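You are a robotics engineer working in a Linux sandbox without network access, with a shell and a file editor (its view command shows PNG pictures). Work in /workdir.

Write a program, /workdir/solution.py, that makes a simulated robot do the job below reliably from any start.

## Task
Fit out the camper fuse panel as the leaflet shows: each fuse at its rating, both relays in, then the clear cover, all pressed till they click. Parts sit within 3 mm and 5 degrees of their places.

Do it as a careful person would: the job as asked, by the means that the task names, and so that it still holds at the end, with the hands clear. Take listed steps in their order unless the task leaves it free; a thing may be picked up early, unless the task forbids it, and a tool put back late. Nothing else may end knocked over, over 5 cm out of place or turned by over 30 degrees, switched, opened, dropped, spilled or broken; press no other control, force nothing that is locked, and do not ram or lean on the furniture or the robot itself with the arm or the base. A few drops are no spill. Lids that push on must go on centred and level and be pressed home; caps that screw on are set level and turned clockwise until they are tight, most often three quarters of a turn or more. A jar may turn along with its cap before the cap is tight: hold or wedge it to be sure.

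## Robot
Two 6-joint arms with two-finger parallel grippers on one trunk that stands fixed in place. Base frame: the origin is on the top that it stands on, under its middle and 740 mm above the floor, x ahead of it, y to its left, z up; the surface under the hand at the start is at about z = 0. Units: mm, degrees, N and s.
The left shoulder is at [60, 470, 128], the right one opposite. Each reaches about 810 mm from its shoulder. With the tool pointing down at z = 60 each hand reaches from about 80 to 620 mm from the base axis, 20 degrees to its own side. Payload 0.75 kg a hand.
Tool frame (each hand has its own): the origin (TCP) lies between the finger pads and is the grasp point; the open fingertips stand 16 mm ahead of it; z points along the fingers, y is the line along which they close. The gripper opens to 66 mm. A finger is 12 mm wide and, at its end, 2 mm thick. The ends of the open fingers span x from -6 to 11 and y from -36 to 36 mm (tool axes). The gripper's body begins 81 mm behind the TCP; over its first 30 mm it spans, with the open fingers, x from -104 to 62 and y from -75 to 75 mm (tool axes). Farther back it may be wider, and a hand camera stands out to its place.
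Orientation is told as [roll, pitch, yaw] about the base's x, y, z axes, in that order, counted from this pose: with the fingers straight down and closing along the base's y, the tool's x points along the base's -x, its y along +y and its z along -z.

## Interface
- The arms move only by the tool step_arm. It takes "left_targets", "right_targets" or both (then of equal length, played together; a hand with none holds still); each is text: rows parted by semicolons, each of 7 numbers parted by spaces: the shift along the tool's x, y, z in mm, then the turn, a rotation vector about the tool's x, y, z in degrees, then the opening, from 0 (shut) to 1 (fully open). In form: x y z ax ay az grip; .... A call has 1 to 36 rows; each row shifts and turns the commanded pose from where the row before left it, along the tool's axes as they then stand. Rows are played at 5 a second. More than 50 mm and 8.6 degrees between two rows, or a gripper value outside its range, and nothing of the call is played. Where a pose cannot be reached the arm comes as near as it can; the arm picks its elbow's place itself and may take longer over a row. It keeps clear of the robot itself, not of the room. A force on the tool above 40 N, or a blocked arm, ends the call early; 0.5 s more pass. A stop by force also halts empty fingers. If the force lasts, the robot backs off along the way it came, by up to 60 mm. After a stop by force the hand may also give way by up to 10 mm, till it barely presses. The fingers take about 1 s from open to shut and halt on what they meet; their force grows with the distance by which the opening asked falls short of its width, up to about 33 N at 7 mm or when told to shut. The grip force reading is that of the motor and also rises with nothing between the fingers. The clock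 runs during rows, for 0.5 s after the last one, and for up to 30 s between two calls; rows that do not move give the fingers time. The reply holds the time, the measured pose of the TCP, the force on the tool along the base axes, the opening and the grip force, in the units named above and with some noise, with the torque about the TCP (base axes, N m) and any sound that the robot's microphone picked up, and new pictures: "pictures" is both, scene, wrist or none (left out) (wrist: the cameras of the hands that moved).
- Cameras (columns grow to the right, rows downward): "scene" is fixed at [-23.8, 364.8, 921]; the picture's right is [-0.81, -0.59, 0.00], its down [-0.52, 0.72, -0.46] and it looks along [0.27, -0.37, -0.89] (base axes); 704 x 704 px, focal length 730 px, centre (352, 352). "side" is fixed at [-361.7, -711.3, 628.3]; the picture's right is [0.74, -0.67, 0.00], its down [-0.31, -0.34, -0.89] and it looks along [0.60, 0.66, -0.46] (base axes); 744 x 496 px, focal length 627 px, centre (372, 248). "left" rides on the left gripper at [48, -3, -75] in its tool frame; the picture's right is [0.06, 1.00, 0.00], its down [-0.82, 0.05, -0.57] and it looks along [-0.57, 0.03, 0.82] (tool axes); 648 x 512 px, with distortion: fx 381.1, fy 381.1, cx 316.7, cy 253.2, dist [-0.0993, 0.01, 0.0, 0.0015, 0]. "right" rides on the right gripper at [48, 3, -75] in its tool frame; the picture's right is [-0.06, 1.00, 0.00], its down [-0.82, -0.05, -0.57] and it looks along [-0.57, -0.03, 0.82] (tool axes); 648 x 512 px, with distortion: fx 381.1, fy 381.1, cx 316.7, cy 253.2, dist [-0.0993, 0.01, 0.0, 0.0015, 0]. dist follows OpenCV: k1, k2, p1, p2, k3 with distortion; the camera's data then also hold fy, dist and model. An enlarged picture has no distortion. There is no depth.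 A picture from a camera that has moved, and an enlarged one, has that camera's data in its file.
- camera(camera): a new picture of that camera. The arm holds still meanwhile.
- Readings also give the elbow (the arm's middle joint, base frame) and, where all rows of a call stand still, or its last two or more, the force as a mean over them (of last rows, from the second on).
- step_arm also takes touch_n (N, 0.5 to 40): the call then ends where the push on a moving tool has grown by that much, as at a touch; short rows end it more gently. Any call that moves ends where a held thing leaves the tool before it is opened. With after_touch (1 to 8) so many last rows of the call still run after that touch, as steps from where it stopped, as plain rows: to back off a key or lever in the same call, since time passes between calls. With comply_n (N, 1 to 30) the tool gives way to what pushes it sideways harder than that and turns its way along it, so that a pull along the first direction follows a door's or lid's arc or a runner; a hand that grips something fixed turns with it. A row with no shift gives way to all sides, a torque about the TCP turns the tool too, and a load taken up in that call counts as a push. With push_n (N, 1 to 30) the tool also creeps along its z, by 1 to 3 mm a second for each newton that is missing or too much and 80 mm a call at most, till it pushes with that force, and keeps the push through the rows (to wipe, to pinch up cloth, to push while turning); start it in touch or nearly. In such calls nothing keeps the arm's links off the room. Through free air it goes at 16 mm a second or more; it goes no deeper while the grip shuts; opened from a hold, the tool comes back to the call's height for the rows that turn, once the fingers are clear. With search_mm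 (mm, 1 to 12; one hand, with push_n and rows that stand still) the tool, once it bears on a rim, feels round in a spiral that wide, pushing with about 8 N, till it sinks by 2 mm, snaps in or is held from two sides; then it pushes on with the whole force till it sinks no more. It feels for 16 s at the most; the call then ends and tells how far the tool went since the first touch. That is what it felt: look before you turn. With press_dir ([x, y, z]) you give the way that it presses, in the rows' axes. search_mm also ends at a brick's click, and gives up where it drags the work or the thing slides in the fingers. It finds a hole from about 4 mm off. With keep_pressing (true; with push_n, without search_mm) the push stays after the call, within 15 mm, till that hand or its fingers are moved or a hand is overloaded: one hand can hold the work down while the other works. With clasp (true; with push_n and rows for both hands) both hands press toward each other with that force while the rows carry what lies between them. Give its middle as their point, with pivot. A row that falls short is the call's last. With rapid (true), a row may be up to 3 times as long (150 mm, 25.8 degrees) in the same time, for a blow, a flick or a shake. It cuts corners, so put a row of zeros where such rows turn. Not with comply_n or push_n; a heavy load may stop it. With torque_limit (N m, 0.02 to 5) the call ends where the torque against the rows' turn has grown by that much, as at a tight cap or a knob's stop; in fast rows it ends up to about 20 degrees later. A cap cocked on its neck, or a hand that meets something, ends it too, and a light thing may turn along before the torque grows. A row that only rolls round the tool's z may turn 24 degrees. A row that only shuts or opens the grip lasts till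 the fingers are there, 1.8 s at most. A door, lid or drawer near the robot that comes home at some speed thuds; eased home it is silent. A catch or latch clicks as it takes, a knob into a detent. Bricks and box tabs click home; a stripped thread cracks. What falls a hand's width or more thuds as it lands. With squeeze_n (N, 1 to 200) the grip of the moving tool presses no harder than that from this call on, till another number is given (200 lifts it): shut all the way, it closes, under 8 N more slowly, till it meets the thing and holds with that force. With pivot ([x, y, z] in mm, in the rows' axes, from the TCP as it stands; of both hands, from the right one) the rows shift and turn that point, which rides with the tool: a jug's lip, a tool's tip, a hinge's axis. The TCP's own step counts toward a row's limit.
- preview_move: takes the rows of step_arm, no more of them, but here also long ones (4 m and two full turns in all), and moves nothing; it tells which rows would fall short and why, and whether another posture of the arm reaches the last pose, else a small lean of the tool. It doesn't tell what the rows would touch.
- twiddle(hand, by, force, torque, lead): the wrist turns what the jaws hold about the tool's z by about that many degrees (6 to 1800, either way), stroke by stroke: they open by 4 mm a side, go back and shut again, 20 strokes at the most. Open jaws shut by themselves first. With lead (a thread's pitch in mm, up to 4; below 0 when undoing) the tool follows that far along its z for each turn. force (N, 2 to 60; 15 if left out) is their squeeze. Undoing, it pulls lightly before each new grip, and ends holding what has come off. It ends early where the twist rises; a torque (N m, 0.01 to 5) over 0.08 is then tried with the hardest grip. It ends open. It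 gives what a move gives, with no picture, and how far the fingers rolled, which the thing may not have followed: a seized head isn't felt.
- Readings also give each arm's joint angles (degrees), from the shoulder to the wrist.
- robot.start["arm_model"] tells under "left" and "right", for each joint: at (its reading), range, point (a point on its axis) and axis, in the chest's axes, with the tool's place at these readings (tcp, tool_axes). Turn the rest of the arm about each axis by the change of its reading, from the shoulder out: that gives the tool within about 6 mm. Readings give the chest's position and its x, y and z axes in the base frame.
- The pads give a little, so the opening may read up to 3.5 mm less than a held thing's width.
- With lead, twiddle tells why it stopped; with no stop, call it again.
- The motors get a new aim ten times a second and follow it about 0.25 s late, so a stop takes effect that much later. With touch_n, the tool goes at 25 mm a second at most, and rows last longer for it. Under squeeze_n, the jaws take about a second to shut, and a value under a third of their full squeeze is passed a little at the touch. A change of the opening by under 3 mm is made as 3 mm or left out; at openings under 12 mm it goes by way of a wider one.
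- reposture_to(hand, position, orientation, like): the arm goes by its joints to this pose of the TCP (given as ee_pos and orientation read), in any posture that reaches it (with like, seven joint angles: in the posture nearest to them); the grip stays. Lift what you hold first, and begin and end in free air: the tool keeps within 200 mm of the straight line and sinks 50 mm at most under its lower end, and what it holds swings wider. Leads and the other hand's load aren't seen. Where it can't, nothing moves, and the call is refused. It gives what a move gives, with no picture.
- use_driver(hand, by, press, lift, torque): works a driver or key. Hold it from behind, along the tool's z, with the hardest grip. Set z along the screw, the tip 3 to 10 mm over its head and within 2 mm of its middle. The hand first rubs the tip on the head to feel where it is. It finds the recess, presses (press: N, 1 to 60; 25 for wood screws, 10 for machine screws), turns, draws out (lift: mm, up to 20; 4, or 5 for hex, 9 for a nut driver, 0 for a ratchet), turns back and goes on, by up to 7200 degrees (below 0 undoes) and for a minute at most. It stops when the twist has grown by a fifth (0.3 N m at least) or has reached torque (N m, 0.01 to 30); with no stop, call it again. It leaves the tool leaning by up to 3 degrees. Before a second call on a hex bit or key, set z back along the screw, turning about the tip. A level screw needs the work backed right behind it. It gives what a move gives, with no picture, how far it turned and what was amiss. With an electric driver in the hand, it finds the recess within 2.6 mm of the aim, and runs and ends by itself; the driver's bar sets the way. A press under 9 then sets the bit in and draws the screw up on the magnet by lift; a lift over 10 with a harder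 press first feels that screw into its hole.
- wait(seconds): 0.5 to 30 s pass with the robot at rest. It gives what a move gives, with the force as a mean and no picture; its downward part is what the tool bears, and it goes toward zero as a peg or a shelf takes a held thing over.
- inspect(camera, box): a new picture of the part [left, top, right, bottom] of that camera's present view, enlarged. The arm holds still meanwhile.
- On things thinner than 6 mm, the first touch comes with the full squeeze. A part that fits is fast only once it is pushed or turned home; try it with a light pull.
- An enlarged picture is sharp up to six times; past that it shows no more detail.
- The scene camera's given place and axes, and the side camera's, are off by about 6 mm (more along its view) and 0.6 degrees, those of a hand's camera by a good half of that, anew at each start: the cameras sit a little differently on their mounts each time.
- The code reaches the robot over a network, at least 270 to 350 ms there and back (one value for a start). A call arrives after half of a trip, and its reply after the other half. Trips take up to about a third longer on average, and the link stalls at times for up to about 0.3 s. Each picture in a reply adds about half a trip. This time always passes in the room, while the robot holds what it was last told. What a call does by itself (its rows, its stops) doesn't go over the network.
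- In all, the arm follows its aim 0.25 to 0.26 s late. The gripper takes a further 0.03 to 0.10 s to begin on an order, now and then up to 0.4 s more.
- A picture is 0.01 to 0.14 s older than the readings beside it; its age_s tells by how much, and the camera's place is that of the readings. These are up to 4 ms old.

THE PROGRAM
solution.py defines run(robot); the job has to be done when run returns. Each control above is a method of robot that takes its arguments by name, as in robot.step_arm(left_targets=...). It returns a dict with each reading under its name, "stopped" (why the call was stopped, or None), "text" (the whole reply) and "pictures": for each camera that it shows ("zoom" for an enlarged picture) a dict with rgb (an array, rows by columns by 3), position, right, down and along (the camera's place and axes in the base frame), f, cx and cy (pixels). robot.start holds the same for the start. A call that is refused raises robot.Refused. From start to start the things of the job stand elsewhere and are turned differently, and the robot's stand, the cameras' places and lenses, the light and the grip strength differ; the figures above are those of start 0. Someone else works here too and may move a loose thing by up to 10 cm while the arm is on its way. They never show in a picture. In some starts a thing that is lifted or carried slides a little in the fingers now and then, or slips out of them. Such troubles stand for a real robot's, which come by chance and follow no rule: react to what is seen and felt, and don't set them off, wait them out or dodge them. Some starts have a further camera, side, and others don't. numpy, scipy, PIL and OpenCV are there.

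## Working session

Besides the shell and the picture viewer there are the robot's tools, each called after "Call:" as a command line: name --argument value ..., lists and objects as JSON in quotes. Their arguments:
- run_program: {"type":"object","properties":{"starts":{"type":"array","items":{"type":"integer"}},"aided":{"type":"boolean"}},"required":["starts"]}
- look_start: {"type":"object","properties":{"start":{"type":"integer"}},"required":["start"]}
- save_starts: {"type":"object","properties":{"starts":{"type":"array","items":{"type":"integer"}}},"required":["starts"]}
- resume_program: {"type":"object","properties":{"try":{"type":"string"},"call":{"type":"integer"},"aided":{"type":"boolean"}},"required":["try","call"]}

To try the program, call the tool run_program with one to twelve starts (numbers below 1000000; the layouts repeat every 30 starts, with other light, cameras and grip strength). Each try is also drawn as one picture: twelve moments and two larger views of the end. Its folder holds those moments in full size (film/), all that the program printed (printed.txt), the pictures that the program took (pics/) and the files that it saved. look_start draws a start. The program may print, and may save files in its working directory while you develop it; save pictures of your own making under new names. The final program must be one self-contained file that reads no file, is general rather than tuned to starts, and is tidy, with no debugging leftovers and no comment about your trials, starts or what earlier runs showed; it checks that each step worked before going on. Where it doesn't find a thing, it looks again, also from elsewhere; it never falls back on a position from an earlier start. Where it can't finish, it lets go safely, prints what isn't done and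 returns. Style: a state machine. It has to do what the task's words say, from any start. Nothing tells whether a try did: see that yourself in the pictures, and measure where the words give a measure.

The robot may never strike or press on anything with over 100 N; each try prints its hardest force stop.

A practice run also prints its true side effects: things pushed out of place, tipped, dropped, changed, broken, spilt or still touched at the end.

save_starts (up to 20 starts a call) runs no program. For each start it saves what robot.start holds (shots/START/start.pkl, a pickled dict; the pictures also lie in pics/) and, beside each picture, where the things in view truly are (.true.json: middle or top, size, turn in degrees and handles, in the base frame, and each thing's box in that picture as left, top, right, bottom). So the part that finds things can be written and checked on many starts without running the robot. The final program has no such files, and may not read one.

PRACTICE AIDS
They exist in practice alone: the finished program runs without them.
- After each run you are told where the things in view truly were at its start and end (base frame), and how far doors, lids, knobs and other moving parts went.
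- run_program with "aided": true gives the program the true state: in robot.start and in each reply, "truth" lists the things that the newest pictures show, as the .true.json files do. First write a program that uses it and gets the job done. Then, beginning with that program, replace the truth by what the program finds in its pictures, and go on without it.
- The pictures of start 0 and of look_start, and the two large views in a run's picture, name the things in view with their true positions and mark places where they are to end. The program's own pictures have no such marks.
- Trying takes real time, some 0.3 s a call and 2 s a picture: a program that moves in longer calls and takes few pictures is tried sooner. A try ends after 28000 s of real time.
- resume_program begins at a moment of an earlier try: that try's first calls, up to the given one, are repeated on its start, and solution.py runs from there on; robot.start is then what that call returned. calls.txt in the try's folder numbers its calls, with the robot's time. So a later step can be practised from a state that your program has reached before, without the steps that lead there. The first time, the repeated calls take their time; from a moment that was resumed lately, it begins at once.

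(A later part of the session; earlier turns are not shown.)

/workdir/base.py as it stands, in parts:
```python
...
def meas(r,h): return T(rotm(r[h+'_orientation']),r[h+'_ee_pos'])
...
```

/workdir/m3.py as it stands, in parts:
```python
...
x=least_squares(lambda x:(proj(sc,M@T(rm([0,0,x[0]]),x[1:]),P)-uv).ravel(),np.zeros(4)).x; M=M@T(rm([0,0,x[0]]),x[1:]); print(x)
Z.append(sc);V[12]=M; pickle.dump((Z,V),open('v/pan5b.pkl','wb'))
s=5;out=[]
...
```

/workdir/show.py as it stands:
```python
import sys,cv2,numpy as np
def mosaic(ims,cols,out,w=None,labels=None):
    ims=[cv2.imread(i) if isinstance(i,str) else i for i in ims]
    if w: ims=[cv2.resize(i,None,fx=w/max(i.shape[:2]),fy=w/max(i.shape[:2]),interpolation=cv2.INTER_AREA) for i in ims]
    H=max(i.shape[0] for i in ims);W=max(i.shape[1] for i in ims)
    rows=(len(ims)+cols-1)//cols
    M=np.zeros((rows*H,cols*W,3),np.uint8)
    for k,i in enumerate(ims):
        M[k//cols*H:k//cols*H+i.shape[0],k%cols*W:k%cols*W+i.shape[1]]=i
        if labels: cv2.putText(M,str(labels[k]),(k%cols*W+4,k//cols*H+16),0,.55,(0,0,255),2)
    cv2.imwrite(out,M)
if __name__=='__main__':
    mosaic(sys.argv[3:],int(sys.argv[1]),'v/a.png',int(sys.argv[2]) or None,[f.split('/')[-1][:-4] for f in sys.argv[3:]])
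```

View /workdir/v/a.png

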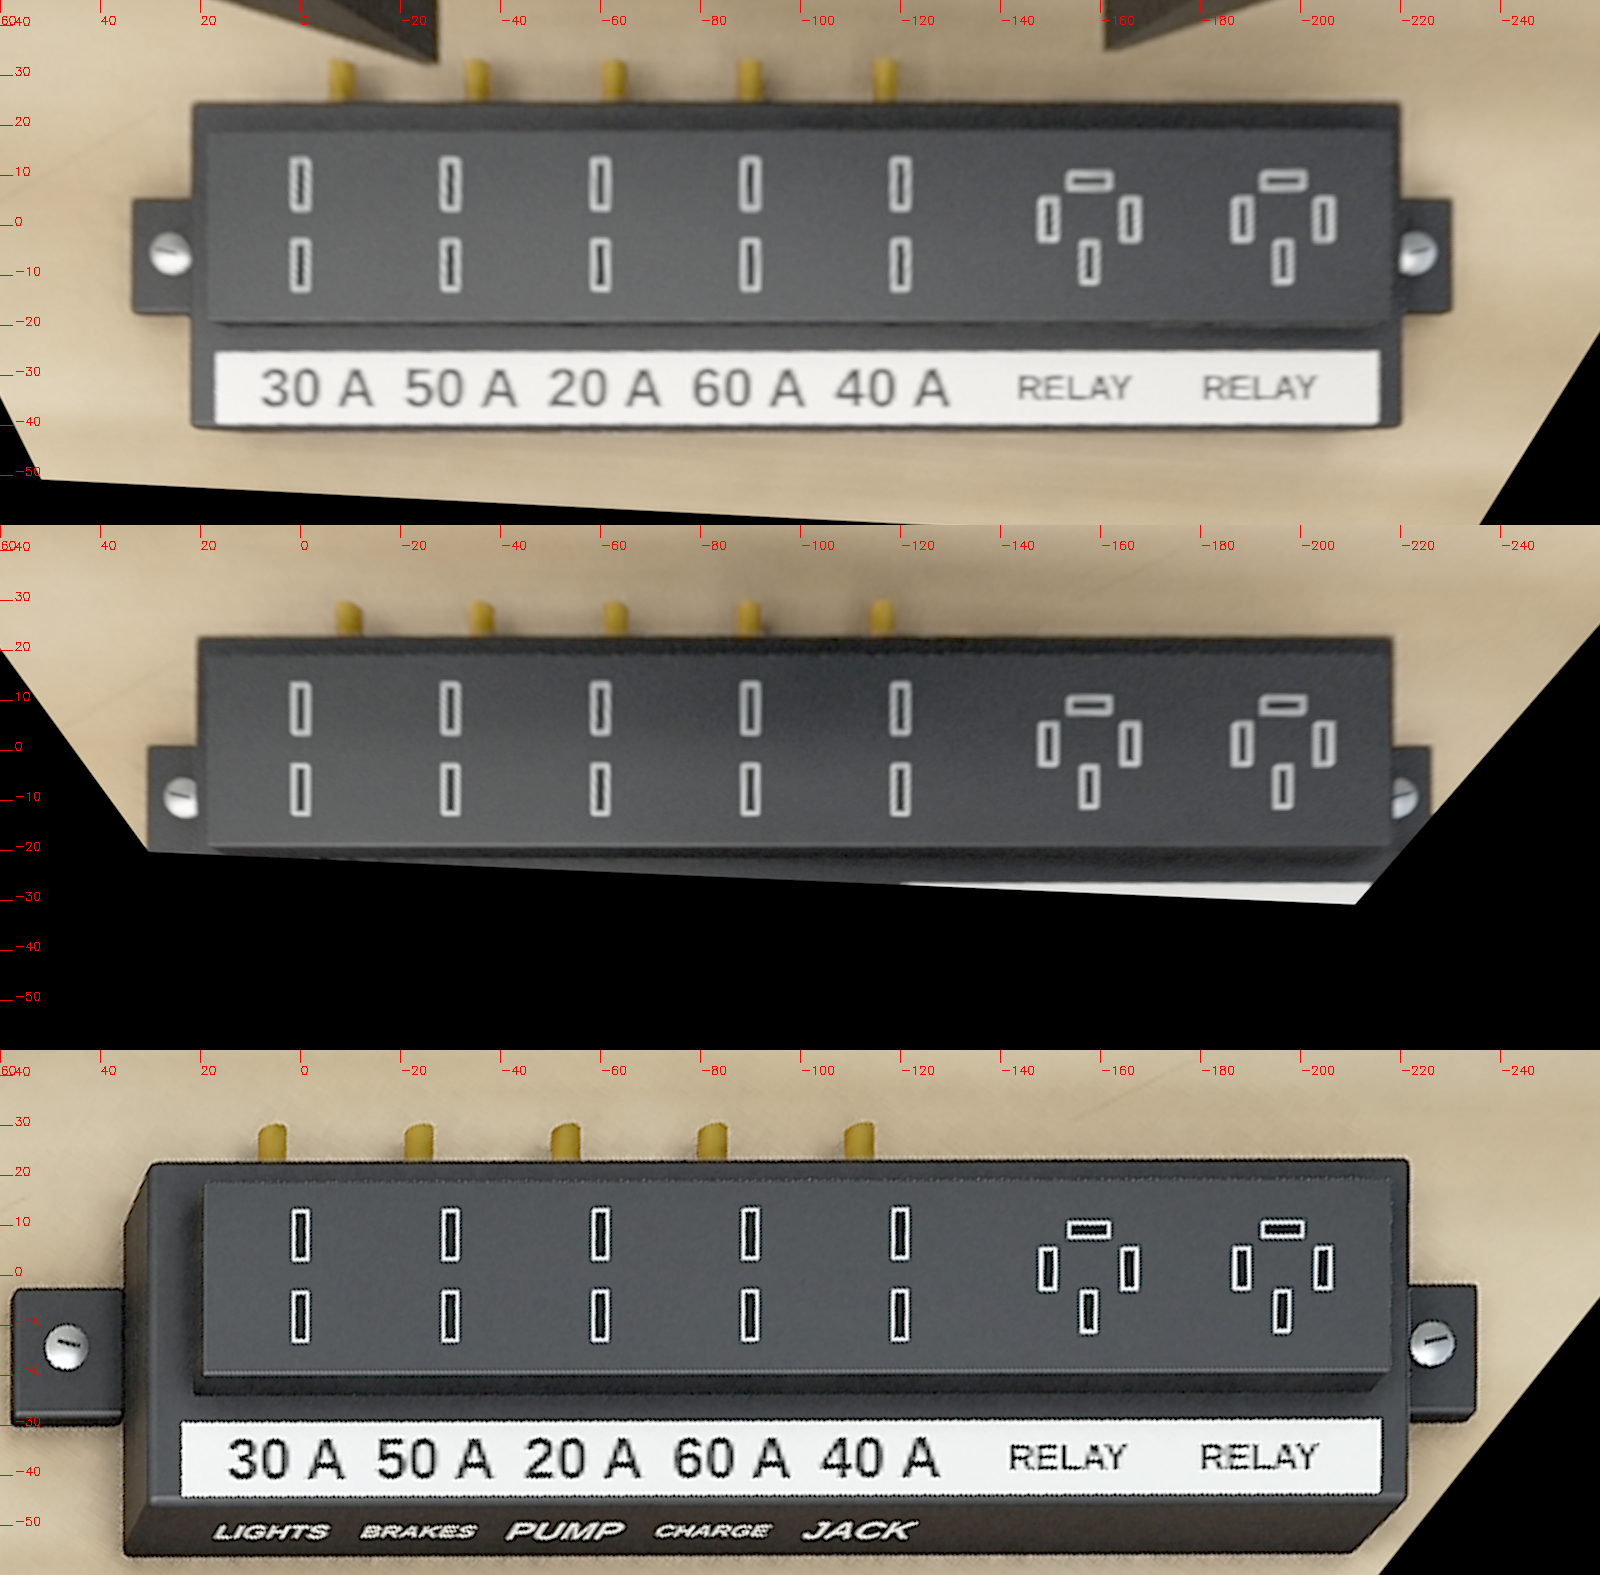

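```bash
cd /workdir; mkdir -p src; cat > src/a_geom.py <<'EOF'
import itertools

import cv2
import numpy as np
from scipy.optimize import least_squares
from scipy.spatial.transform import Rotation

# ---------------------------------------------------------------------------
# Poses: 4 x 4 matrices, in mm and degrees
# ---------------------------------------------------------------------------
inv = np.linalg.inv
norm = np.linalg.norm
TOOL_DOWN = np.diag([-1.0, 1.0, -1.0])


def rot(vector):
    return Rotation.from_rotvec(np.radians(vector)).as_matrix()


def rotvec(matrix):
    return np.degrees(Rotation.from_matrix(matrix[:3, :3]).as_rotvec())


def frame(turn=(0, 0, 0), shift=(0, 0, 0)):
    """The pose with this turn (a rotation vector or a matrix) and this shift."""
    pose = np.eye(4)
    pose[:3, :3] = turn if np.ndim(turn) == 2 else rot(turn)
    pose[:3, 3] = shift
    return pose


def shift(x=0.0, y=0.0, z=0.0):
    return frame(np.eye(3), (x, y, z))


def flat(x, y, yaw, z=0.0):
    """The pose of something that stands level."""
    return frame((0, 0, yaw), (x, y, z))


def twist(pose):
    """Rotation vector and shift of a pose, as six numbers."""
    return np.r_[rotvec(pose), pose[:3, 3]]


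def untwist(six):
    return frame(six[:3], six[3:6])


def apply(pose, points):
    return np.asarray(points, float) @ pose[:3, :3].T + pose[:3, 3]


def yaw_of(pose):
    return np.degrees(np.arctan2(pose[1, 0], pose[0, 0]))


def wrap(angle, period=360.0):
    return (angle + period / 2) % period - period / 2


def between(a, b, share):
    return a @ untwist(twist(inv(a) @ b) * share)

EOF
cat > src/b_view.py <<'EOF'

# ---------------------------------------------------------------------------
# Pictures, and fitting the edges of a known shape to them
# ---------------------------------------------------------------------------
class View:
    """One picture with its lens; `pose` is where its camera is believed to be."""

    def __init__(self, picture):
        self.rgb = picture["rgb"].astype(np.float32)
        self.grey = self.rgb.mean(axis=2)
        self.size = np.array(self.grey.shape[::-1])
        self.focal = np.array([picture["f"], picture.get("fy", picture["f"])], float)
        self.centre = np.array([picture["cx"], picture["cy"]], float) - 0.5
        self.dist = np.array(picture.get("dist", np.zeros(5)), float)
        axes = np.c_[picture["right"], picture["down"], picture["along"]]
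        self.told = frame(Rotation.from_matrix(axes).as_matrix(), picture["position"])
        self.pose = self.told
        self.hidden = np.zeros(self.grey.shape, np.uint8)

    def project(self, points):
        """Pixels of points that are given in the camera's axes."""
        xy = points[..., :2] / np.maximum(points[..., 2:], 1.0)
        if self.dist.any():
            k1, k2, p1, p2, k3 = self.dist
            x, y = xy[..., 0], xy[..., 1]
            r2 = np.minimum(x * x + y * y, 2.0)
            gain = 1 + r2 * (k1 + r2 * (k2 + r2 * k3))
            xy = np.stack([x * gain + 2 * p1 * x * y + p2 * (r2 + 2 * x * x),
                           y * gain + 2 * p2 * x * y + p1 * (r2 + 2 * y * y)], -1)
        return xy * self.focal + self.centre

    def pixels(self, pose, points):
        """Pixels of the points of a thing with this pose in the room."""
        return self.project(apply(inv(self.pose) @ pose, points))

    def rays(self, pixels):
        pixels = (np.asarray(pixels, float) - self.centre) / self.focal
        xy = cv2.undistortPoints(pixels.reshape(-1, 1, 2), np.eye(3), self.dist)[:, 0]
        return np.c_[xy, np.ones(len(xy))]

    def ground(self, pixels, z):
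        """Where the rays through these pixels meet the level z."""
        rays = self.rays(pixels) @ self.pose[:3, :3].T
        eye = self.pose[:3, 3]
        return eye + rays * ((z - eye[2]) / np.minimum(rays[:, 2:], -0.05))

    def shows(self, pixels, margin=2):
        inside = ((pixels >= margin) & (pixels <= self.size - 1 - margin)).all(-1)
        at = np.clip(np.rint(pixels), 0, self.size - 1).astype(int)
        return inside & (self.hidden[at[..., 1], at[..., 0]] == 0)

    def hide(self, pose, points, margin=0):
        """Marks the outline of these points as something that blocks the view."""
        outline = cv2.convexHull(np.clip(self.pixels(pose, points), -5e3, 5e3).astype(np.int32))
        cv2.fillConvexPoly(self.hidden, outline, 1)
        if margin:
            cv2.polylines(self.hidden, [outline], True, 1, int(2 * margin))

    def plan(self, image, pose, xs, ys, z):
        """The level z of a thing as seen from straight above, and what of it is shown."""
        x, y = np.meshgrid(xs, ys, indexing="ij")
        pixels = self.pixels(pose, np.stack([x, y, np.full_like(x, z)], -1))
        return sample(image, pixels), self.shows(pixels)


def sample(image, pixels):
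    pixels = np.asarray(pixels, np.float32)
    grid = pixels if pixels.ndim == 3 else pixels.reshape(-1, 1, 2)
    values = cv2.remap(image, grid, None, cv2.INTER_LINEAR, borderMode=cv2.BORDER_REPLICATE)
    return values.reshape(pixels.shape[:-1] + image.shape[2:])


def blur(image, sigma):
    return cv2.GaussianBlur(image, (0, 0), sigma)


def corners(low, high):
    return np.array(list(itertools.product(*zip(low, high))), float)


def peak_offset(before, at, after):
    """Where the parabola through three samples peaks, from the middle one."""
    return np.clip(0.5 * (before - after) / np.minimum(before - 2 * at + after, -1e-9), -0.5, 0.5)


def outline_points(polygon, spacing, trim=1.0):
    """Points along a closed polygon, and the direction of the side at each."""
    points, directions = [], []
    for a, b in zip(polygon, np.roll(polygon, -1, axis=0)):
        length = norm(b - a)
        steps = np.linspace(trim, length - trim, max(2, int(length / spacing)))
        points.append(a + np.outer(steps, (b - a) / length))
        directions.append(np.tile((b - a) / length, (len(steps), 1)))
    return np.vstack(points), np.vstack(directions)


def cross_profiles(view, image, pose, points, directions, reach, middle=None):
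    """The picture's values across the model's edges; the normals point away from `middle`."""
    pixels = view.pixels(pose, points)
    along = view.pixels(pose, points + 0.1 * directions) - pixels
    along /= np.maximum(norm(along, axis=1, keepdims=True), 1e-9)
    normals = along[:, ::-1] * [1, -1]
    if middle is not None:
        normals *= np.sign(((pixels - view.pixels(pose, middle)) * normals).sum(1))[:, None]
    grid = pixels[:, None] + np.arange(-reach, reach + 1)[:, None] * normals[:, None]
    values = sum(sample(image, grid + side * along[:, None]) for side in (-1.5, 0, 1.5)) / 3
    return pixels, normals, values, view.shows(grid)


def best_steps(strength, shown, least):
    """Offset of the strongest step in each profile (near ones preferred), and if it counts."""
    count = strength.shape[1]
    offsets = np.arange(count) - (count - 1) / 2
    usable = shown[:, :-2] & shown[:, 2:]
    best = (strength * usable * (1 - 0.4 * (offsets / offsets[-1]) ** 2)).argmax(1)
    at = np.clip(best, 1, count - 2)
    row = np.arange(len(at))
    good = (best == at) & (strength[row, at] > least) & usable[row, at - 1] & usable[row, at + 1]
    return offsets[at] + peak_offset(*(strength[row, at + k] for k in (-1, 0, 1))), good


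def solve_pose(view, pose, points, targets, normals, prior, sigma, noise, weights=1.0):
    """Moves a pose till its points lie on the targets along the normals, held by a prior."""
    sigma = np.asarray(sigma, float)
    for _ in range(4):
        def misfit(six):
            return ((view.pixels(pose @ untwist(six), points) - targets) * normals).sum(1) / noise
        error = misfit(np.zeros(6))
        slope = np.stack([(misfit(step) - error) / 1e-3 for step in 1e-3 * np.eye(6)], 1)
        trust = weights / (1 + (error / 2) ** 2)
        firmness = slope.T @ (slope * trust[:, None]) + np.diag(sigma ** -2)
        pull = slope.T @ (trust * error) + twist(inv(prior) @ pose) / sigma ** 2
        pose = pose @ untwist(-np.linalg.solve(firmness, pull))
    error = ((view.pixels(pose, points) - targets) * normals).sum(1)
    return pose, error, firmness

EOF
cat > m4.py <<'EOF'
exec(open('src/a_geom.py').read());exec(open('src/b_view.py').read())
import pickle
Z,V=pickle.load(open('v/pan5b.pkl','rb'))
# units: pitch 30, origin first fuse on deck
def slotm(q):
    b,r1,r2,a,c,d,e=q[:7]
    P=[(s*b,-30*i,0) for i in range(5) for s in(-1,1)];K=[0]*10
    for y in(r1,r2): P+=[(e,y+a,0),(e,y-a,0),(c,y,0),(d,y,0)];K+=[1,1,1,2]
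    return np.array(P,float),K
def rect(x0,x1,y0,y1,z,n=12):
    t=np.linspace(.08,.92,n);P=[];D=[]
    for a,b in(((x0,y0),(x1,y0)),((x1,y0),(x1,y1)),((x1,y1),(x0,y1)),((x0,y1),(x0,y0))):
        a=np.r_[a,z];b=np.r_[b,z];P.append(a+np.outer(t,b-a));D.append(np.tile((b-a)/norm(b-a),(n,1)))
    return np.vstack(P),np.vstack(D)
def edges(q):
    P1,D1=rect(*q[7:12]); P2,D2=rect(*q[12:16],q[11])
    return np.vstack([P1,P2]),np.vstack([D1,D2])
q=np.array([8.15,-157.8,-196.5,8.24,-7.55,8.93,1.03, -40,-25,-219.5,20.5,-6, -41,26,-224,25.])
def tmpl(l,w,s):
    n=int(8*s);y,x=np.mgrid[-n:n+1,-n:n+1]/s
    t=np.clip((l/2-abs(y))*s+.5,0,1)*np.clip((w/2-abs(x))*s+.5,0,1)-np.clip((l/2-.8-abs(y))*s+.5,0,1)*np.clip((w/2-.8-abs(x))*s+.5,0,1)
    t=blur(t.astype(np.float32),.3*s); a=int((l/2+1.2)*s);b=int((w/2+1.2)*s)
    return t[n-a:n+a+1,n-b:n+b+1].copy()
s=6;TM=[tmpl(10.4,3.7,s),tmpl(8.8,3.7,s),tmpl(3.7,8.8,s)]
VW={k:View(Z[k]) for k in V}
for v in VW.values(): v.pose=np.eye(4)
for it in range(4):
    ob=[]
    for k,v in VW.items():
        P,K=slotm(q);idx=[];uv=[]
        for i,(p,kk) in enumerate(zip(P,K)):
            t=TM[kk];a,b=t.shape[0]//2+9,t.shape[1]//2+9
            im,sh=v.plan(v.grey,V[k],p[0]+np.arange(-a,a+1)/s,p[1]+np.arange(-b,b+1)/s,0)
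            if not sh.all():continue
            c=cv2.matchTemplate(im,t,cv2.TM_CCOEFF_NORMED);y,x=np.unravel_index(c[1:-1,1:-1].argmax(),(17,17));y+=1;x+=1
            if c[y,x]<.75: continue
            idx.append(i);uv.append(v.pixels(V[k],p+np.array([y-9+peak_offset(*c[y-1:y+2,x]),x-9+peak_offset(*c[y,x-1:x+2]),0])/s))
        P,D=edges(q);mid=np.repeat([[-32,-100,-6],[-8,-100,-6]],48,0)
        px,nr,val,sh=cross_profiles(v,v.grey,V[k],P,D,6 if it<2 else 3,mid)
        st=(val[:,:-2]-val[:,2:])*np.repeat([1,-1],48)[:,None]
        off,good=best_steps(st,sh,30)
        if k==12: good[48+12*2:]=False; good[48+12*2+0:48+36]=False
        if k!=12: good[48+36:]=False
        ob.append((k,idx,np.array(uv),good,(px+off[:,None]*nr)[good],nr[good]))
    def res(x):
        r=[]
        for i,(k,idx,uv,good,tg,nr) in enumerate(ob):
            M=V[k]@untwist(x[16+6*i:22+6*i]);v=VW[k]
            r+=[(v.pixels(M,slotm(x)[0][idx])-uv).ravel()*2,((v.pixels(M,edges(x)[0][good])-tg)*nr).sum(1)]
        return np.concatenate(r+[(x[:16]-q)*.01])
    x=least_squares(res,np.r_[q,np.zeros(6*len(ob))],loss='cauchy',f_scale=.5).x;q=x[:16]
    print(q.round(2),np.median(abs(res(x))))
    for i,o in enumerate(ob): V[o[0]]=V[o[0]]@untwist(x[16+6*i:22+6*i])
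for k,idx,uv,good,tg,nr in ob: print(k,len(idx),good.sum(),twist(VW[k].told@V[k]).round(2))
pickle.dump((Z,V),open('v/pan5c.pkl','wb'))
EOF
python3 m4.py
```

```text
[   8.09 -157.74 -196.44    8.12   -7.55    8.74    0.97  -39.32  -24.52
 -220.84   21.4    -8.05   -7.06   28.08 -226.26   27.05] 0.08041010371548193
[ 8.09000e+00 -1.57760e+02 -1.96490e+02  8.13000e+00 -7.55000e+00
  8.73000e+00  9.70000e-01 -3.92900e+01 -2.45500e+01 -2.20900e+02
  2.14300e+01 -8.03000e+00  1.37332e+03  2.80400e+01 -2.26330e+02
  2.68500e+01] 0.0711988279456224
[ 8.09000e+00 -1.57760e+02 -1.96490e+02  8.13000e+00 -7.54000e+00
  8.74000e+00  9.80000e-01 -3.92900e+01 -2.45500e+01 -2.20860e+02
  2.14200e+01 -7.96000e+00  1.37331e+03  2.79900e+01 -2.28140e+02
  2.69300e+01] 0.059227436817309354
[ 8.09000e+00 -1.57760e+02 -1.96490e+02  8.13000e+00 -7.54000e+00
  8.74000e+00  9.80000e-01 -3.92900e+01 -2.45500e+01 -2.20850e+02
  2.14200e+01 -7.96000e+00  1.37331e+03  2.79900e+01 -2.27610e+02
  2.71700e+01] 0.06043535585086093
0 18 57 [ 6.8000e-01  3.0000e-02 -7.2000e-01  3.5173e+02 -4.5170e+01  3.6210e+01]
1 11 24 [  0.71  -0.55  -0.73 351.71 -45.16  36.17]
2 12 36 [ 7.2000e-01  1.5000e-01 -7.4000e-01  3.5067e+02 -4.3340e+01  3.3630e+01]
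3 6 26 [ 6.6000e-01 -1.2000e-01 -7.4000e-01  3.5063e+02 -4.3360e+01  3.3500e+01]
4 14 34 [ 6.3000e-01 -3.0000e-02 -7.3000e-01  3.5271e+02 -4.8040e+01  3.4880e+01]
5 9 15 [ 5.500e-01 -2.500e-01 -7.600e-01  3.527e+02 -4.798e+01  3.455e+01]
6 10 31 [ 2.3000e-01 -1.6000e-01 -7.4000e-01  3.4984e+02 -4.6730e+01  3.4280e+01]
7 6 10 [ 6.000e-02 -1.000e-01 -7.200e-01  3.498e+02 -4.691e+01  3.433e+01]
8 6 20 [ 3.8000e-01 -1.7000e-01 -7.1000e-01  3.4834e+02 -4.3800e+01  3.4230e+01]
9 6 20 [ 4.0000e-02 -0.0000e+00 -7.1000e-01  3.4844e+02 -4.3800e+01  3.4130e+01]
10 18 16 [ 9.7000e-01  3.7000e-01 -3.2000e-01  3.4952e+02 -4.4310e+01  3.6860e+01]
11 6 7 [ 9.700e-01  2.700e-01 -3.400e-01  3.495e+02 -4.425e+01  3.683e+01]
12 18 60 [-1.5000e-01 -6.7000e-01 -2.2000e-01  3.4041e+02 -3.7340e+01  7.8330e+01]
```

```bash
cd /workdir; cat > m5.py <<'EOF'
exec(open('src/a_geom.py').read())
import pickle
from base import meas
L=pickle.load(open('runs/005_start5/log.pkl','rb'))
s=pickle.load(open('shots/5/start.pkl','rb'))
def fk(m,q):
    M=np.eye(4)
    for at,p,a,x in zip(m['at'],m['point'],m['axis'],q):
        R=rot(np.array(a)*(x-at)); M=M@frame(R,np.array(p)-R@p)
    return shift(0,0,128)@M@frame(Rotation.from_matrix(np.array(m['tool_axes']).T).as_matrix(),m['tcp'])
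for h in('left','right'):
    m=s['arm_model'][h]
    print(h,fk(m,np.zeros(7)).round(2))
    M=np.eye(4)
    for at,p,a in zip(m['at'],m['point'],m['axis']):
        print(apply(M,p).round(2),(M[:3,:3]@a).round(4))
        R=rot(np.array(a)*(-at)); M=M@frame(R,np.array(p)-R@p)
for t,r,c in L:
    if t in('view','a'):
        for h in('right',): print(twist(inv(meas(r,h))@fk(s['arm_model'][h],r[h+'_joint angles'])).round(2), r[h+'_joint angles'])
for t,r,c in L:
    if t=='view':
        p=r['pictures']['right'];A=np.c_[p['right'],p['down'],p['along']];C=inv(meas(r,'right'))@frame(Rotation.from_matrix(A).as_matrix(),p['position']);print(twist(C).round(2))
print(C.round(4))
for i in range(0,30,4):
    s=pickle.load(open(f'shots/{i}/start.pkl','rb'));p=s['pictures']['right'];A=np.c_[p['right'],p['down'],p['along']];C=inv(meas(s,'right'))@frame(Rotation.from_matrix(A).as_matrix(),p['position']);print(i,twist(C).round(1),p['f'],p['cx'],p['cy'],p['dist'],p['rgb'].shape,s['pictures']['scene']['rgb'].shape,s['pictures']['scene'].get('dist'),fk(s['arm_model']['right'],np.zeros(7))[:3,3].round(1))
EOF
python3 m5.py
```

```text
left [[  1.     0.    -0.   119.45]
 [ -0.     1.     0.   470.08]
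 [  0.    -0.     1.   927.81]
 [  0.     0.     0.     1.  ]]
[ 60. 470. -48.] [ 0.  0. -1.]
[ 60. 470.   0.] [1.e-04 1.e+00 0.e+00]
[ 60. 470.   0.] [0. 0. 0.]
[119.52 469.95 300.07] [ 1.e-04  1.e+00 -0.e+00]
[119.49 469.98 500.04] [ 1.e-04 -0.e+00 -1.e+00]
[119.5  470.   600.09] [-0.  1. -0.]
[119.5  470.03 704.9 ] [ 2.e-04 -0.e+00 -1.e+00]
right [[   1.     -0.     -0.    119.41]
 [   0.      1.      0.   -470.01]
 [   0.     -0.      1.    927.69]
 [   0.      0.      0.      1.  ]]
[  60. -470.  -48.] [0. 0. 1.]
[  60. -470.    0.] [-1.0000e-04  1.0001e+00  0.0000e+00]
[  60. -470.    0.] [0. 0. 0.]
[ 119.55 -469.99  300.01] [-1.0000e-04  1.0001e+00  0.0000e+00]
[ 119.49 -470.01  500.02] [-1.e-04  0.e+00  1.e+00]
[ 119.51 -469.99  599.98] [-1.e-04  1.e+00 -0.e+00]
[ 119.48 -470.02  704.69] [-2.e-04  1.e-04  1.e+00]
[ 0.05 -0.01  0.02 -0.07 -0.49 -0.13] [50.1, 13.3, 0.0, 85.2, -0.2, 81.8, 50.3]
[ 0.01  0.01  0.03  0.42 -0.03 -0.03] [49.1, 16.8, 0.0, 83.7, -0.1, 79.7, 49.3]
[-0.01 -0.05 -0.07  0.25  0.31 -0.13] [54.0, 29.5, 0.0, 73.3, -0.1, 77.5, 54.1]
[-0.02 -0.09  0.04 -0.11  0.22 -0.48] [42.9, 13.6, 0.0, 100.6, -0.3, 67.1, 43.1]
[-0.08 -0.06 -0.07 -0.14  0.41  0.16] [49.0, 17.3, 0.0, 89.3, -0.4, 73.2, -40.5]
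[-0.05 -0.06 -0.02 -0.31  0.32  0.11] [55.1, 29.9, 0.0, 69.0, -0.4, 80.7, -34.7]
[0.04 0.08 0.05 0.34 0.14 0.19] [56.7, 11.2, 0.0, 96.8, -18.7, 63.1, 63.6]
[-26.75 -28.52  90.21  47.81   3.47 -74.11]
[-26.76 -28.57  90.19  47.54   3.65 -74.04]
[-26.73 -28.59  90.17  47.55   3.69 -74.23]
[-26.94 -28.4   90.23  47.36   2.34 -74.14]
[-26.92 -28.36  90.24  47.38   2.46 -74.31]
[-26.68 -28.5   90.2   47.58   3.61 -74.1 ]
[[-5.99000e-02 -8.18100e-01 -5.72000e-01  4.75778e+01]
 [ 9.98200e-01 -4.80000e-02 -3.59000e-02  3.61450e+00]
 [ 2.00000e-03 -5.73100e-01  8.19500e-01 -7.41023e+01]
 [ 0.00000e+00  0.00000e+00  0.00000e+00  1.00000e+00]]
0 [-26.9 -28.5  90.2  48.1   3.6 -74.4] 381.1 316.7 253.2 [-0.0993  0.01    0.      0.0015  0.    ] (512, 648, 3) (704, 704, 3) None [ 119.4 -470.   927.8]
4 [-26.8 -28.5  90.2  48.2   2.6 -74.3] 381.1 316.7 253.2 [-0.0993  0.01    0.      0.0015  0.    ] (512, 648, 3) (704, 704, 3) None [ 119.5 -469.9  927.8]
8 [-26.8 -28.6  90.2  47.8   2.1 -74.4] 381.1 316.7 253.2 [-0.0993  0.01    0.      0.0015  0.    ] (512, 648, 3) (704, 704, 3) None [ 119.4 -469.9  927.8]
12 [-27.  -28.4  90.4  48.8   3.  -74.4] 381.1 316.7 253.2 [-0.0993  0.01    0.      0.0015  0.    ] (512, 648, 3) (704, 704, 3) None [ 119.6 -470.   927.9]
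16 [-26.9 -28.5  90.2  48.2   2.1 -74.5] 381.1 316.7 253.2 [-0.0993  0.01    0.      0.0015  0.    ] (512, 648, 3) (704, 704, 3) None [ 119.5 -470.   927.8]
20 [-26.9 -28.5  90.2  47.3   2.9 -74.2] 381.1 316.7 253.2 [-0.0993  0.01    0.      0.0015  0.    ] (512, 648, 3) (704, 704, 3) None [ 119.5 -470.   927.8]
24 [-26.9 -28.5  90.1  47.5   3.5 -74.2] 381.1 316.7 253.2 [-0.0993  0.01    0.      0.0015  0.    ] (512, 648, 3) (704, 704, 3) None [ 119.4 -470.   927.7]
28 [-26.9 -28.5  90.3  48.2   2.3 -74.1] 381.1 316.7 253.2 [-0.0993  0.01    0.      0.0015  0.    ] (512, 648, 3) (704, 704, 3) None [ 119.5 -470.1  927.9]
```

```bash
cd /workdir; cat > src/c_panel.py <<'EOF'

# ---------------------------------------------------------------------------
# The panel. Its axes: x to the terminals, y toward the first fuse, z up from the bench
# ---------------------------------------------------------------------------
U = 1.05
DECK_Z = 28.0
LABEL_Z = DECK_Z - 7.96 * U
FUSE_Y = [(99.72 - 30 * i) * U for i in range(5)]
RELAY_Y = [(99.72 - 157.76) * U, (99.72 - 196.49) * U]
LABEL = np.array([(-39.29, -121.13), (-24.55, -121.13), (-24.55, 121.13), (-39.29, 121.13)]) * U
LABEL = np.c_[LABEL, np.full(4, LABEL_Z)]
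SLOT_SIZES = [(10.4 * U, 3.7 * U), (8.8 * U, 3.7 * U), (3.7 * U, 8.8 * U)]
SLOTS = [(side * 8.09 * U, y, 0) for y in FUSE_Y for side in (-1, 1)]
SLOTS += [(x * U, y + dy * U, kind) for y in RELAY_Y
          for x, dy, kind in ((0.98, 8.13, 1), (0.98, -8.13, 1), (-7.54, 0, 1), (8.74, 0, 2))]
SLOT_POINTS = np.array([(x, y, DECK_Z) for x, y, _ in SLOTS])


def slot_template(size, scale, softness):
    """The light rim of a slot, as seen from above."""
    x, y = (np.arange(-n, n + 1) / scale for n in ((np.array(size) / 2 + 1.3) * scale).astype(int))

    def fill(inset):
        return np.outer(*(np.clip((s / 2 - inset - abs(v)) * scale + 0.5, 0, 1)
                          for s, v in zip(size, (x, y))))
    return blur((fill(0) - fill(0.85)).astype(np.float32), softness * scale)


def find_slots(view, pose, reach, scale):
    """Each slot's match with its rim, over a square of this reach round its expected place."""
    steps = int(reach * scale)
    mm_per_pixel = norm((inv(view.pose) @ pose)[:3, 3]) / view.focal[0]
    templates = [slot_template(size, scale, max(0.3, 0.8 * mm_per_pixel)) for size in SLOT_SIZES]
    maps = []
    for x, y, kind in SLOTS:
        template = templates[kind]
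        xs, ys = (np.arange(-n, n + 1) / scale for n in np.array(template.shape) // 2 + steps)
        patch, shown = view.plan(view.grey, pose, x + xs, y + ys, DECK_Z)
        match = cv2.matchTemplate(patch, template, cv2.TM_CCOEFF_NORMED)
        contrast = cv2.matchTemplate(patch, template - template.mean(), cv2.TM_CCORR)
        contrast /= template.var() * template.size
        lost = cv2.matchTemplate((~shown).astype(np.float32), np.ones_like(template), cv2.TM_CCORR)
        maps.append(np.where((lost < 0.5) & (contrast > 25), match, 0))
    return np.array(maps)


def track_panel(view, guess, reach=12.0, sigma=(4, 4, 4, 15, 15, 15)):
    """The panel's pose from a guess within `reach`; with it the slots seen and the firmness."""
    maps = np.maximum(find_slots(view, guess, reach, 2) - 0.3, 0)
    votes = sum(cv2.dilate(m, np.ones((5, 5))) + 0.2 * m for m in maps)
    best = np.array(np.unravel_index(votes.argmax(), votes.shape))
    pose = guess @ shift(*((best - votes.shape[0] // 2) / 2))
    edge_points, edge_directions = outline_points(LABEL, 5.0, 2.0)
    pixels_per_mm = view.focal[0] / norm((inv(view.pose) @ pose)[:3, 3])
    for span, scale, least in ((3.5, 3, 0.55), (1.5, 5, 0.65), (0.8, 6, 0.7)):
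        seen, targets = [], []
        for i, match in enumerate(find_slots(view, pose, span, scale)):
            r, c = np.array(np.unravel_index(match[1:-1, 1:-1].argmax(),
                                             np.array(match.shape) - 2)) + 1
            if match[r, c] > least and match[r - 1:r + 2, c - 1:c + 2].min() > 0:
                offset = np.array([r + peak_offset(*match[r - 1:r + 2, c]),
                                   c + peak_offset(*match[r, c - 1:c + 2])]) - len(match) // 2
                seen.append(i)
                targets.append(view.pixels(pose, SLOT_POINTS[i] + np.r_[offset / scale, 0]))
        pixels, normals, values, shown = cross_profiles(
            view, view.grey, pose, edge_points, edge_directions,
            int(max(4, 0.8 * span * pixels_per_mm)), LABEL.mean(0))
        offsets, good = best_steps(values[:, :-2] - values[:, 2:], shown, 35)
        if len(seen) < 2 or good.sum() < 8:
            return None
        points = np.vstack([np.repeat(SLOT_POINTS[seen], 2, axis=0), edge_points[good]])
        targets = np.vstack([np.repeat(targets, 2, axis=0),
                             (pixels + offsets[:, None] * normals)[good]])
        normals = np.vstack([np.tile(np.eye(2), (len(seen), 1)), normals[good]])
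        weights = np.r_[np.ones(2 * len(seen)), np.full(good.sum(), 0.3)]
        pose, error, firmness = solve_pose(view, pose, points, targets, normals, guess, sigma,
                                           0.25 * span, weights)
    if np.median(abs(error)) > 0.5 or np.median(abs(error[:2 * len(seen)])) > 0.6:
        return None
    return pose, seen, firmness


def panel_guesses(view, count=3):
    """Likely poses of the panel anywhere on the bench, by its white strip on a black body."""
    cell = 2.0
    light = np.log(blur(view.rgb.min(axis=2), 0.7) + 15)
    x, y = np.meshgrid(np.arange(-44, 27, cell), np.arange(-134, 135, cell), indexing="ij")
    strip = (x > LABEL[0, 0]) & (x < LABEL[1, 0]) & (abs(y) < LABEL[2, 1])
    template = blur(strip.astype(np.float32), 0.7)
    xs, ys = np.arange(-260, 261, cell), np.arange(-460, 461, cell)
    found = []
    for yaw in range(-60, 61, 2):
        grid = flat(330, -50, yaw)
        image, shown = view.plan(light, grid, xs, ys, LABEL_Z)
        image[~shown] = np.median(light)
        match = cv2.matchTemplate(image, template, cv2.TM_CCOEFF_NORMED)
        contrast = cv2.matchTemplate(image, template - template.mean(), cv2.TM_CCORR)
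        match *= np.clip(contrast / (template.var() * template.size), 0, 1)
        r, c = np.unravel_index(match.argmax(), match.shape)
        found.append((match[r, c], grid @ shift(xs[r] - x[0, 0], ys[c] - y[0, 0])))
    found.sort(key=lambda item: -item[0])
    return [pose for score, pose in found[:count] if score > 0.35]

EOF
cat > lib.py <<'EOF'
import glob,pickle,json,os,sys,time
for _f in sorted(glob.glob('/workdir/src/[a-y]_*.py')): exec(compile(open(_f).read(),_f,'exec'))
from show import mosaic
np.set_printoptions(suppress=True,precision=2,linewidth=170)
def start(i): return pickle.load(open(f'/workdir/shots/{i}/start.pkl','rb'))
def truth(i):
    T={}
    for f in glob.glob(f'/workdir/shots/{i}/pics/*.true.json'):
        for t in json.load(open(f))['things']: T[(t['name'],tuple(t['centre']))]=t
    return list(T.values())
def loadpic(f):
    p={k:(np.array(v) if isinstance(v,list) else v) for k,v in json.load(open(f[:-4]+'.json')).items()}; p['rgb']=cv2.imread(f)[...,::-1].copy(); return p
def bgr(v): return np.ascontiguousarray(v.rgb[...,::-1].astype(np.uint8))
def drawpts(im,uv,c=(0,0,255),r=1):
    for p in np.reshape(uv,(-1,2)):
        if abs(p).max()<5000: cv2.circle(im,tuple(int(x) for x in np.rint(p*16)),r*16,c,-1,cv2.LINE_AA,4)
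EOF
cat > t1.py <<'EOF'
from lib import *
ims=[]
for i in range(30):
    s=start(i); o=f'{i:2d}'
    for c in('scene','side','right','left'):
        v=View(s['pictures'][c]); g=panel_guesses(v,1)
        if not g: o+=f' | {c} none'; continue
        o+=f' | {c} {g[0][0,3]:.0f} {g[0][1,3]:.0f} {yaw_of(g[0]):.0f}'
        if c in('right','left'):
            r=track_panel(v,g[0],16)
            if r: o+=f' -> {twist(r[0]).round(1)} n{len(r[1])}'
        if c=='scene':
            im,_=v.plan(v.rgb,g[0],np.arange(30,-50,-.5),np.arange(150,-150,-.5),20); ims.append(im[...,::-1].astype(np.uint8))
    print(o)
mosaic(ims,3,'v/a.png',None,range(30))
EOF
time python3 t1.py
```

```text
 0 | scene 352 -54 0 | side 354 -56 0 | right 346 -36 0 -> [  2.6   0.1   0.1 347.1 -34.4   1.4] n18 | left 632 -183 46
 1 | scene 416 -96 0 | side 400 -100 0 | right 397 -93 4 -> [  0.    0.1   3.5 397.2 -93.1   0.9] n17 | left 653 -179 48
 2 | scene 368 -76 0 | side 278 41 -24 | right 364 -43 -2 -> [  0.2  -3.1  -1.  367.2 -42.1  -6.7] n18 | left 680 -108 46
 3 | scene 348 -100 0 | side 354 -100 0 | right 348 -90 6 -> [  0.1  -0.6   5.  348.2 -91.    3.2] n18 | left 674 -132 50
 4 | scene 352 -102 0 | side 344 -90 0 | right 346 -92 0 -> [  1.   -0.1   0.2 344.9 -90.3   8.4] n16 | left 646 -186 48
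 5 | scene 370 -158 0 | side 344 -136 0 | right 706 30 -46 | left 665 -173 46
 6 | scene 348 -94 0 | side 348 -88 0 | right 356 -110 0 -> [  -1.5   -0.2   -1.1  357.9 -109.2   -3.9] n18 | left 359 -62 4 -> [  1.4   1.9   3.5 359.4 -62.2  -9.1] n8
 7 | scene 412 -98 0 | side 400 -100 0 | right 404 -103 4 -> [  -1.5   -1.5    2.7  405.5 -102.7   -1.3] n18 | left 656 -182 46
 8 | scene 376 -142 0 | side 408 -158 0 | right 411 -137 -6 -> [   4.    -0.9   -5.1  409.5 -135.2   11.5] n16 | left 627 -212 46
 9 | scene 404 -92 0 | side 398 -96 0 | right 402 -105 -2 -> [   0.7   -0.4   -1.4  404.6 -102.7   -4.1] n16 | left 662 -176 46
10 | scene 344 2 0 | side 352 -10 0 | right 354 0 -4 -> [ -0.3  -0.9  -3.2 354.1  -1.    7.3] n18 | left 721 -114 46
11 | scene 408 -52 0 | side 414 -64 0 | right 404 -72 0 -> [ -2.1  -4.4  -0.7 406.2 -69.    0.6] n10 | left 634 -205 46
12 | scene 404 -42 0 | side 402 -44 0 | right 404 -41 2 -> [  0.8  -2.2   1.8 405.6 -42.3   0.8] n16 | left 666 -171 46
13 | scene 398 -56 0 | side 402 -54 0 | right 444 -349 18 | left 689 -129 50
14 | scene 416 -36 0 | side 398 -46 0 | right 393 -39 6 -> [ -0.3  -2.    6.  394.4 -40.5   4.9] n18 | left 684 -117 54
15 | scene 382 -54 0 | side 348 -54 0 | right 362 -66 0 -> [ -3.2  -3.3  -1.1 363.8 -63.5  -0.5] n18 | left 686 -84 44
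16 | scene 388 -54 0 | side 392 -72 0 | right 574 167 -48 | left 702 -80 50
17 | scene 408 -8 0 | side 396 2 0 | right 388 -4 2 -> [ -0.2   2.9   1.2 389.3  -2.2  -7.6] n18 | left 707 -89 50
18 | scene 392 -106 0 | side 404 -102 0 | right 400 -104 -2 -> [   0.3   -1.    -2.3  403.8 -101.4   -5. ] n16 | left 687 -140 48
19 | scene 356 -54 0 | side 340 -38 0 | right 358 -51 -2 -> [ -0.8  -2.7  -1.2 360.6 -48.4  -2. ] n18 | left 646 -158 46
20 | scene 406 6 0 | side 408 -2 0 | right 406 -1 2 -> [ -1.4  -2.3   1.8 408.4   1.4  -3.2] n18 | left 400 4 0 -> [  3.   -4.6  -0.1 401.7  14.5   6.3] n5
21 | scene 223 -142 -26 | side 392 -60 0 | right 392 -52 2 -> [  0.2   1.6   1.1 393.1 -52.   -5.2] n18 | left 626 -144 46
22 | scene 394 -58 0 | side 404 -50 0 | right 396 -46 2 -> [  0.   -0.8   2.  397.3 -45.2  -1.7] n18 | left 611 -157 46
23 | scene 416 -150 0 | side 394 -144 0 | right 400 -146 0 -> [   0.9   -3.    -0.7  401.3 -146.6    2. ] n13 | left 641 -197 46
24 | scene 406 -104 0 | side 400 -96 0 | right 406 -105 -2 -> [  -1.1   -1.9   -1.8  410.2 -106.9   -5.3] n14 | left 613 -140 46
25 | scene 402 -48 0 | side 404 -42 0 | right 382 -48 0 -> [  1.5   3.7   0.3 382.2 -48.2  -3.6] n18 | left 706 -117 48
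26 | scene 412 -36 0 | side 404 2 0 | right 396 10 -2 -> [  1.8   0.6  -1.1 395.3   8.6   0.8] n17 | left 627 -141 44
27 | scene 408 -12 0 | side 398 2 0 | right 383 -10 2 -> [ -0.3   4.2   1.6 383.8  -6.7  -9.1] n18 | left 408 22 0 -> [  0.6  -3.8  -0.1 412.4  30.7  -2.3] n5
28 | scene 426 -112 0 | side 398 -102 0 | right 402 -99 -2 -> [  0.8  -1.3  -1.2 405.4 -96.6  -6. ] n14 | left 648 -190 46
29 | scene 396 -44 0 | side 406 -50 0 | right 406 -55 -4 -> [  0.6   0.2  -3.5 408.5 -53.1  -4.9] n17 | left 568 -126 44
real	2m22.054s
user	2m13.420s
sys	0m14.643s
```

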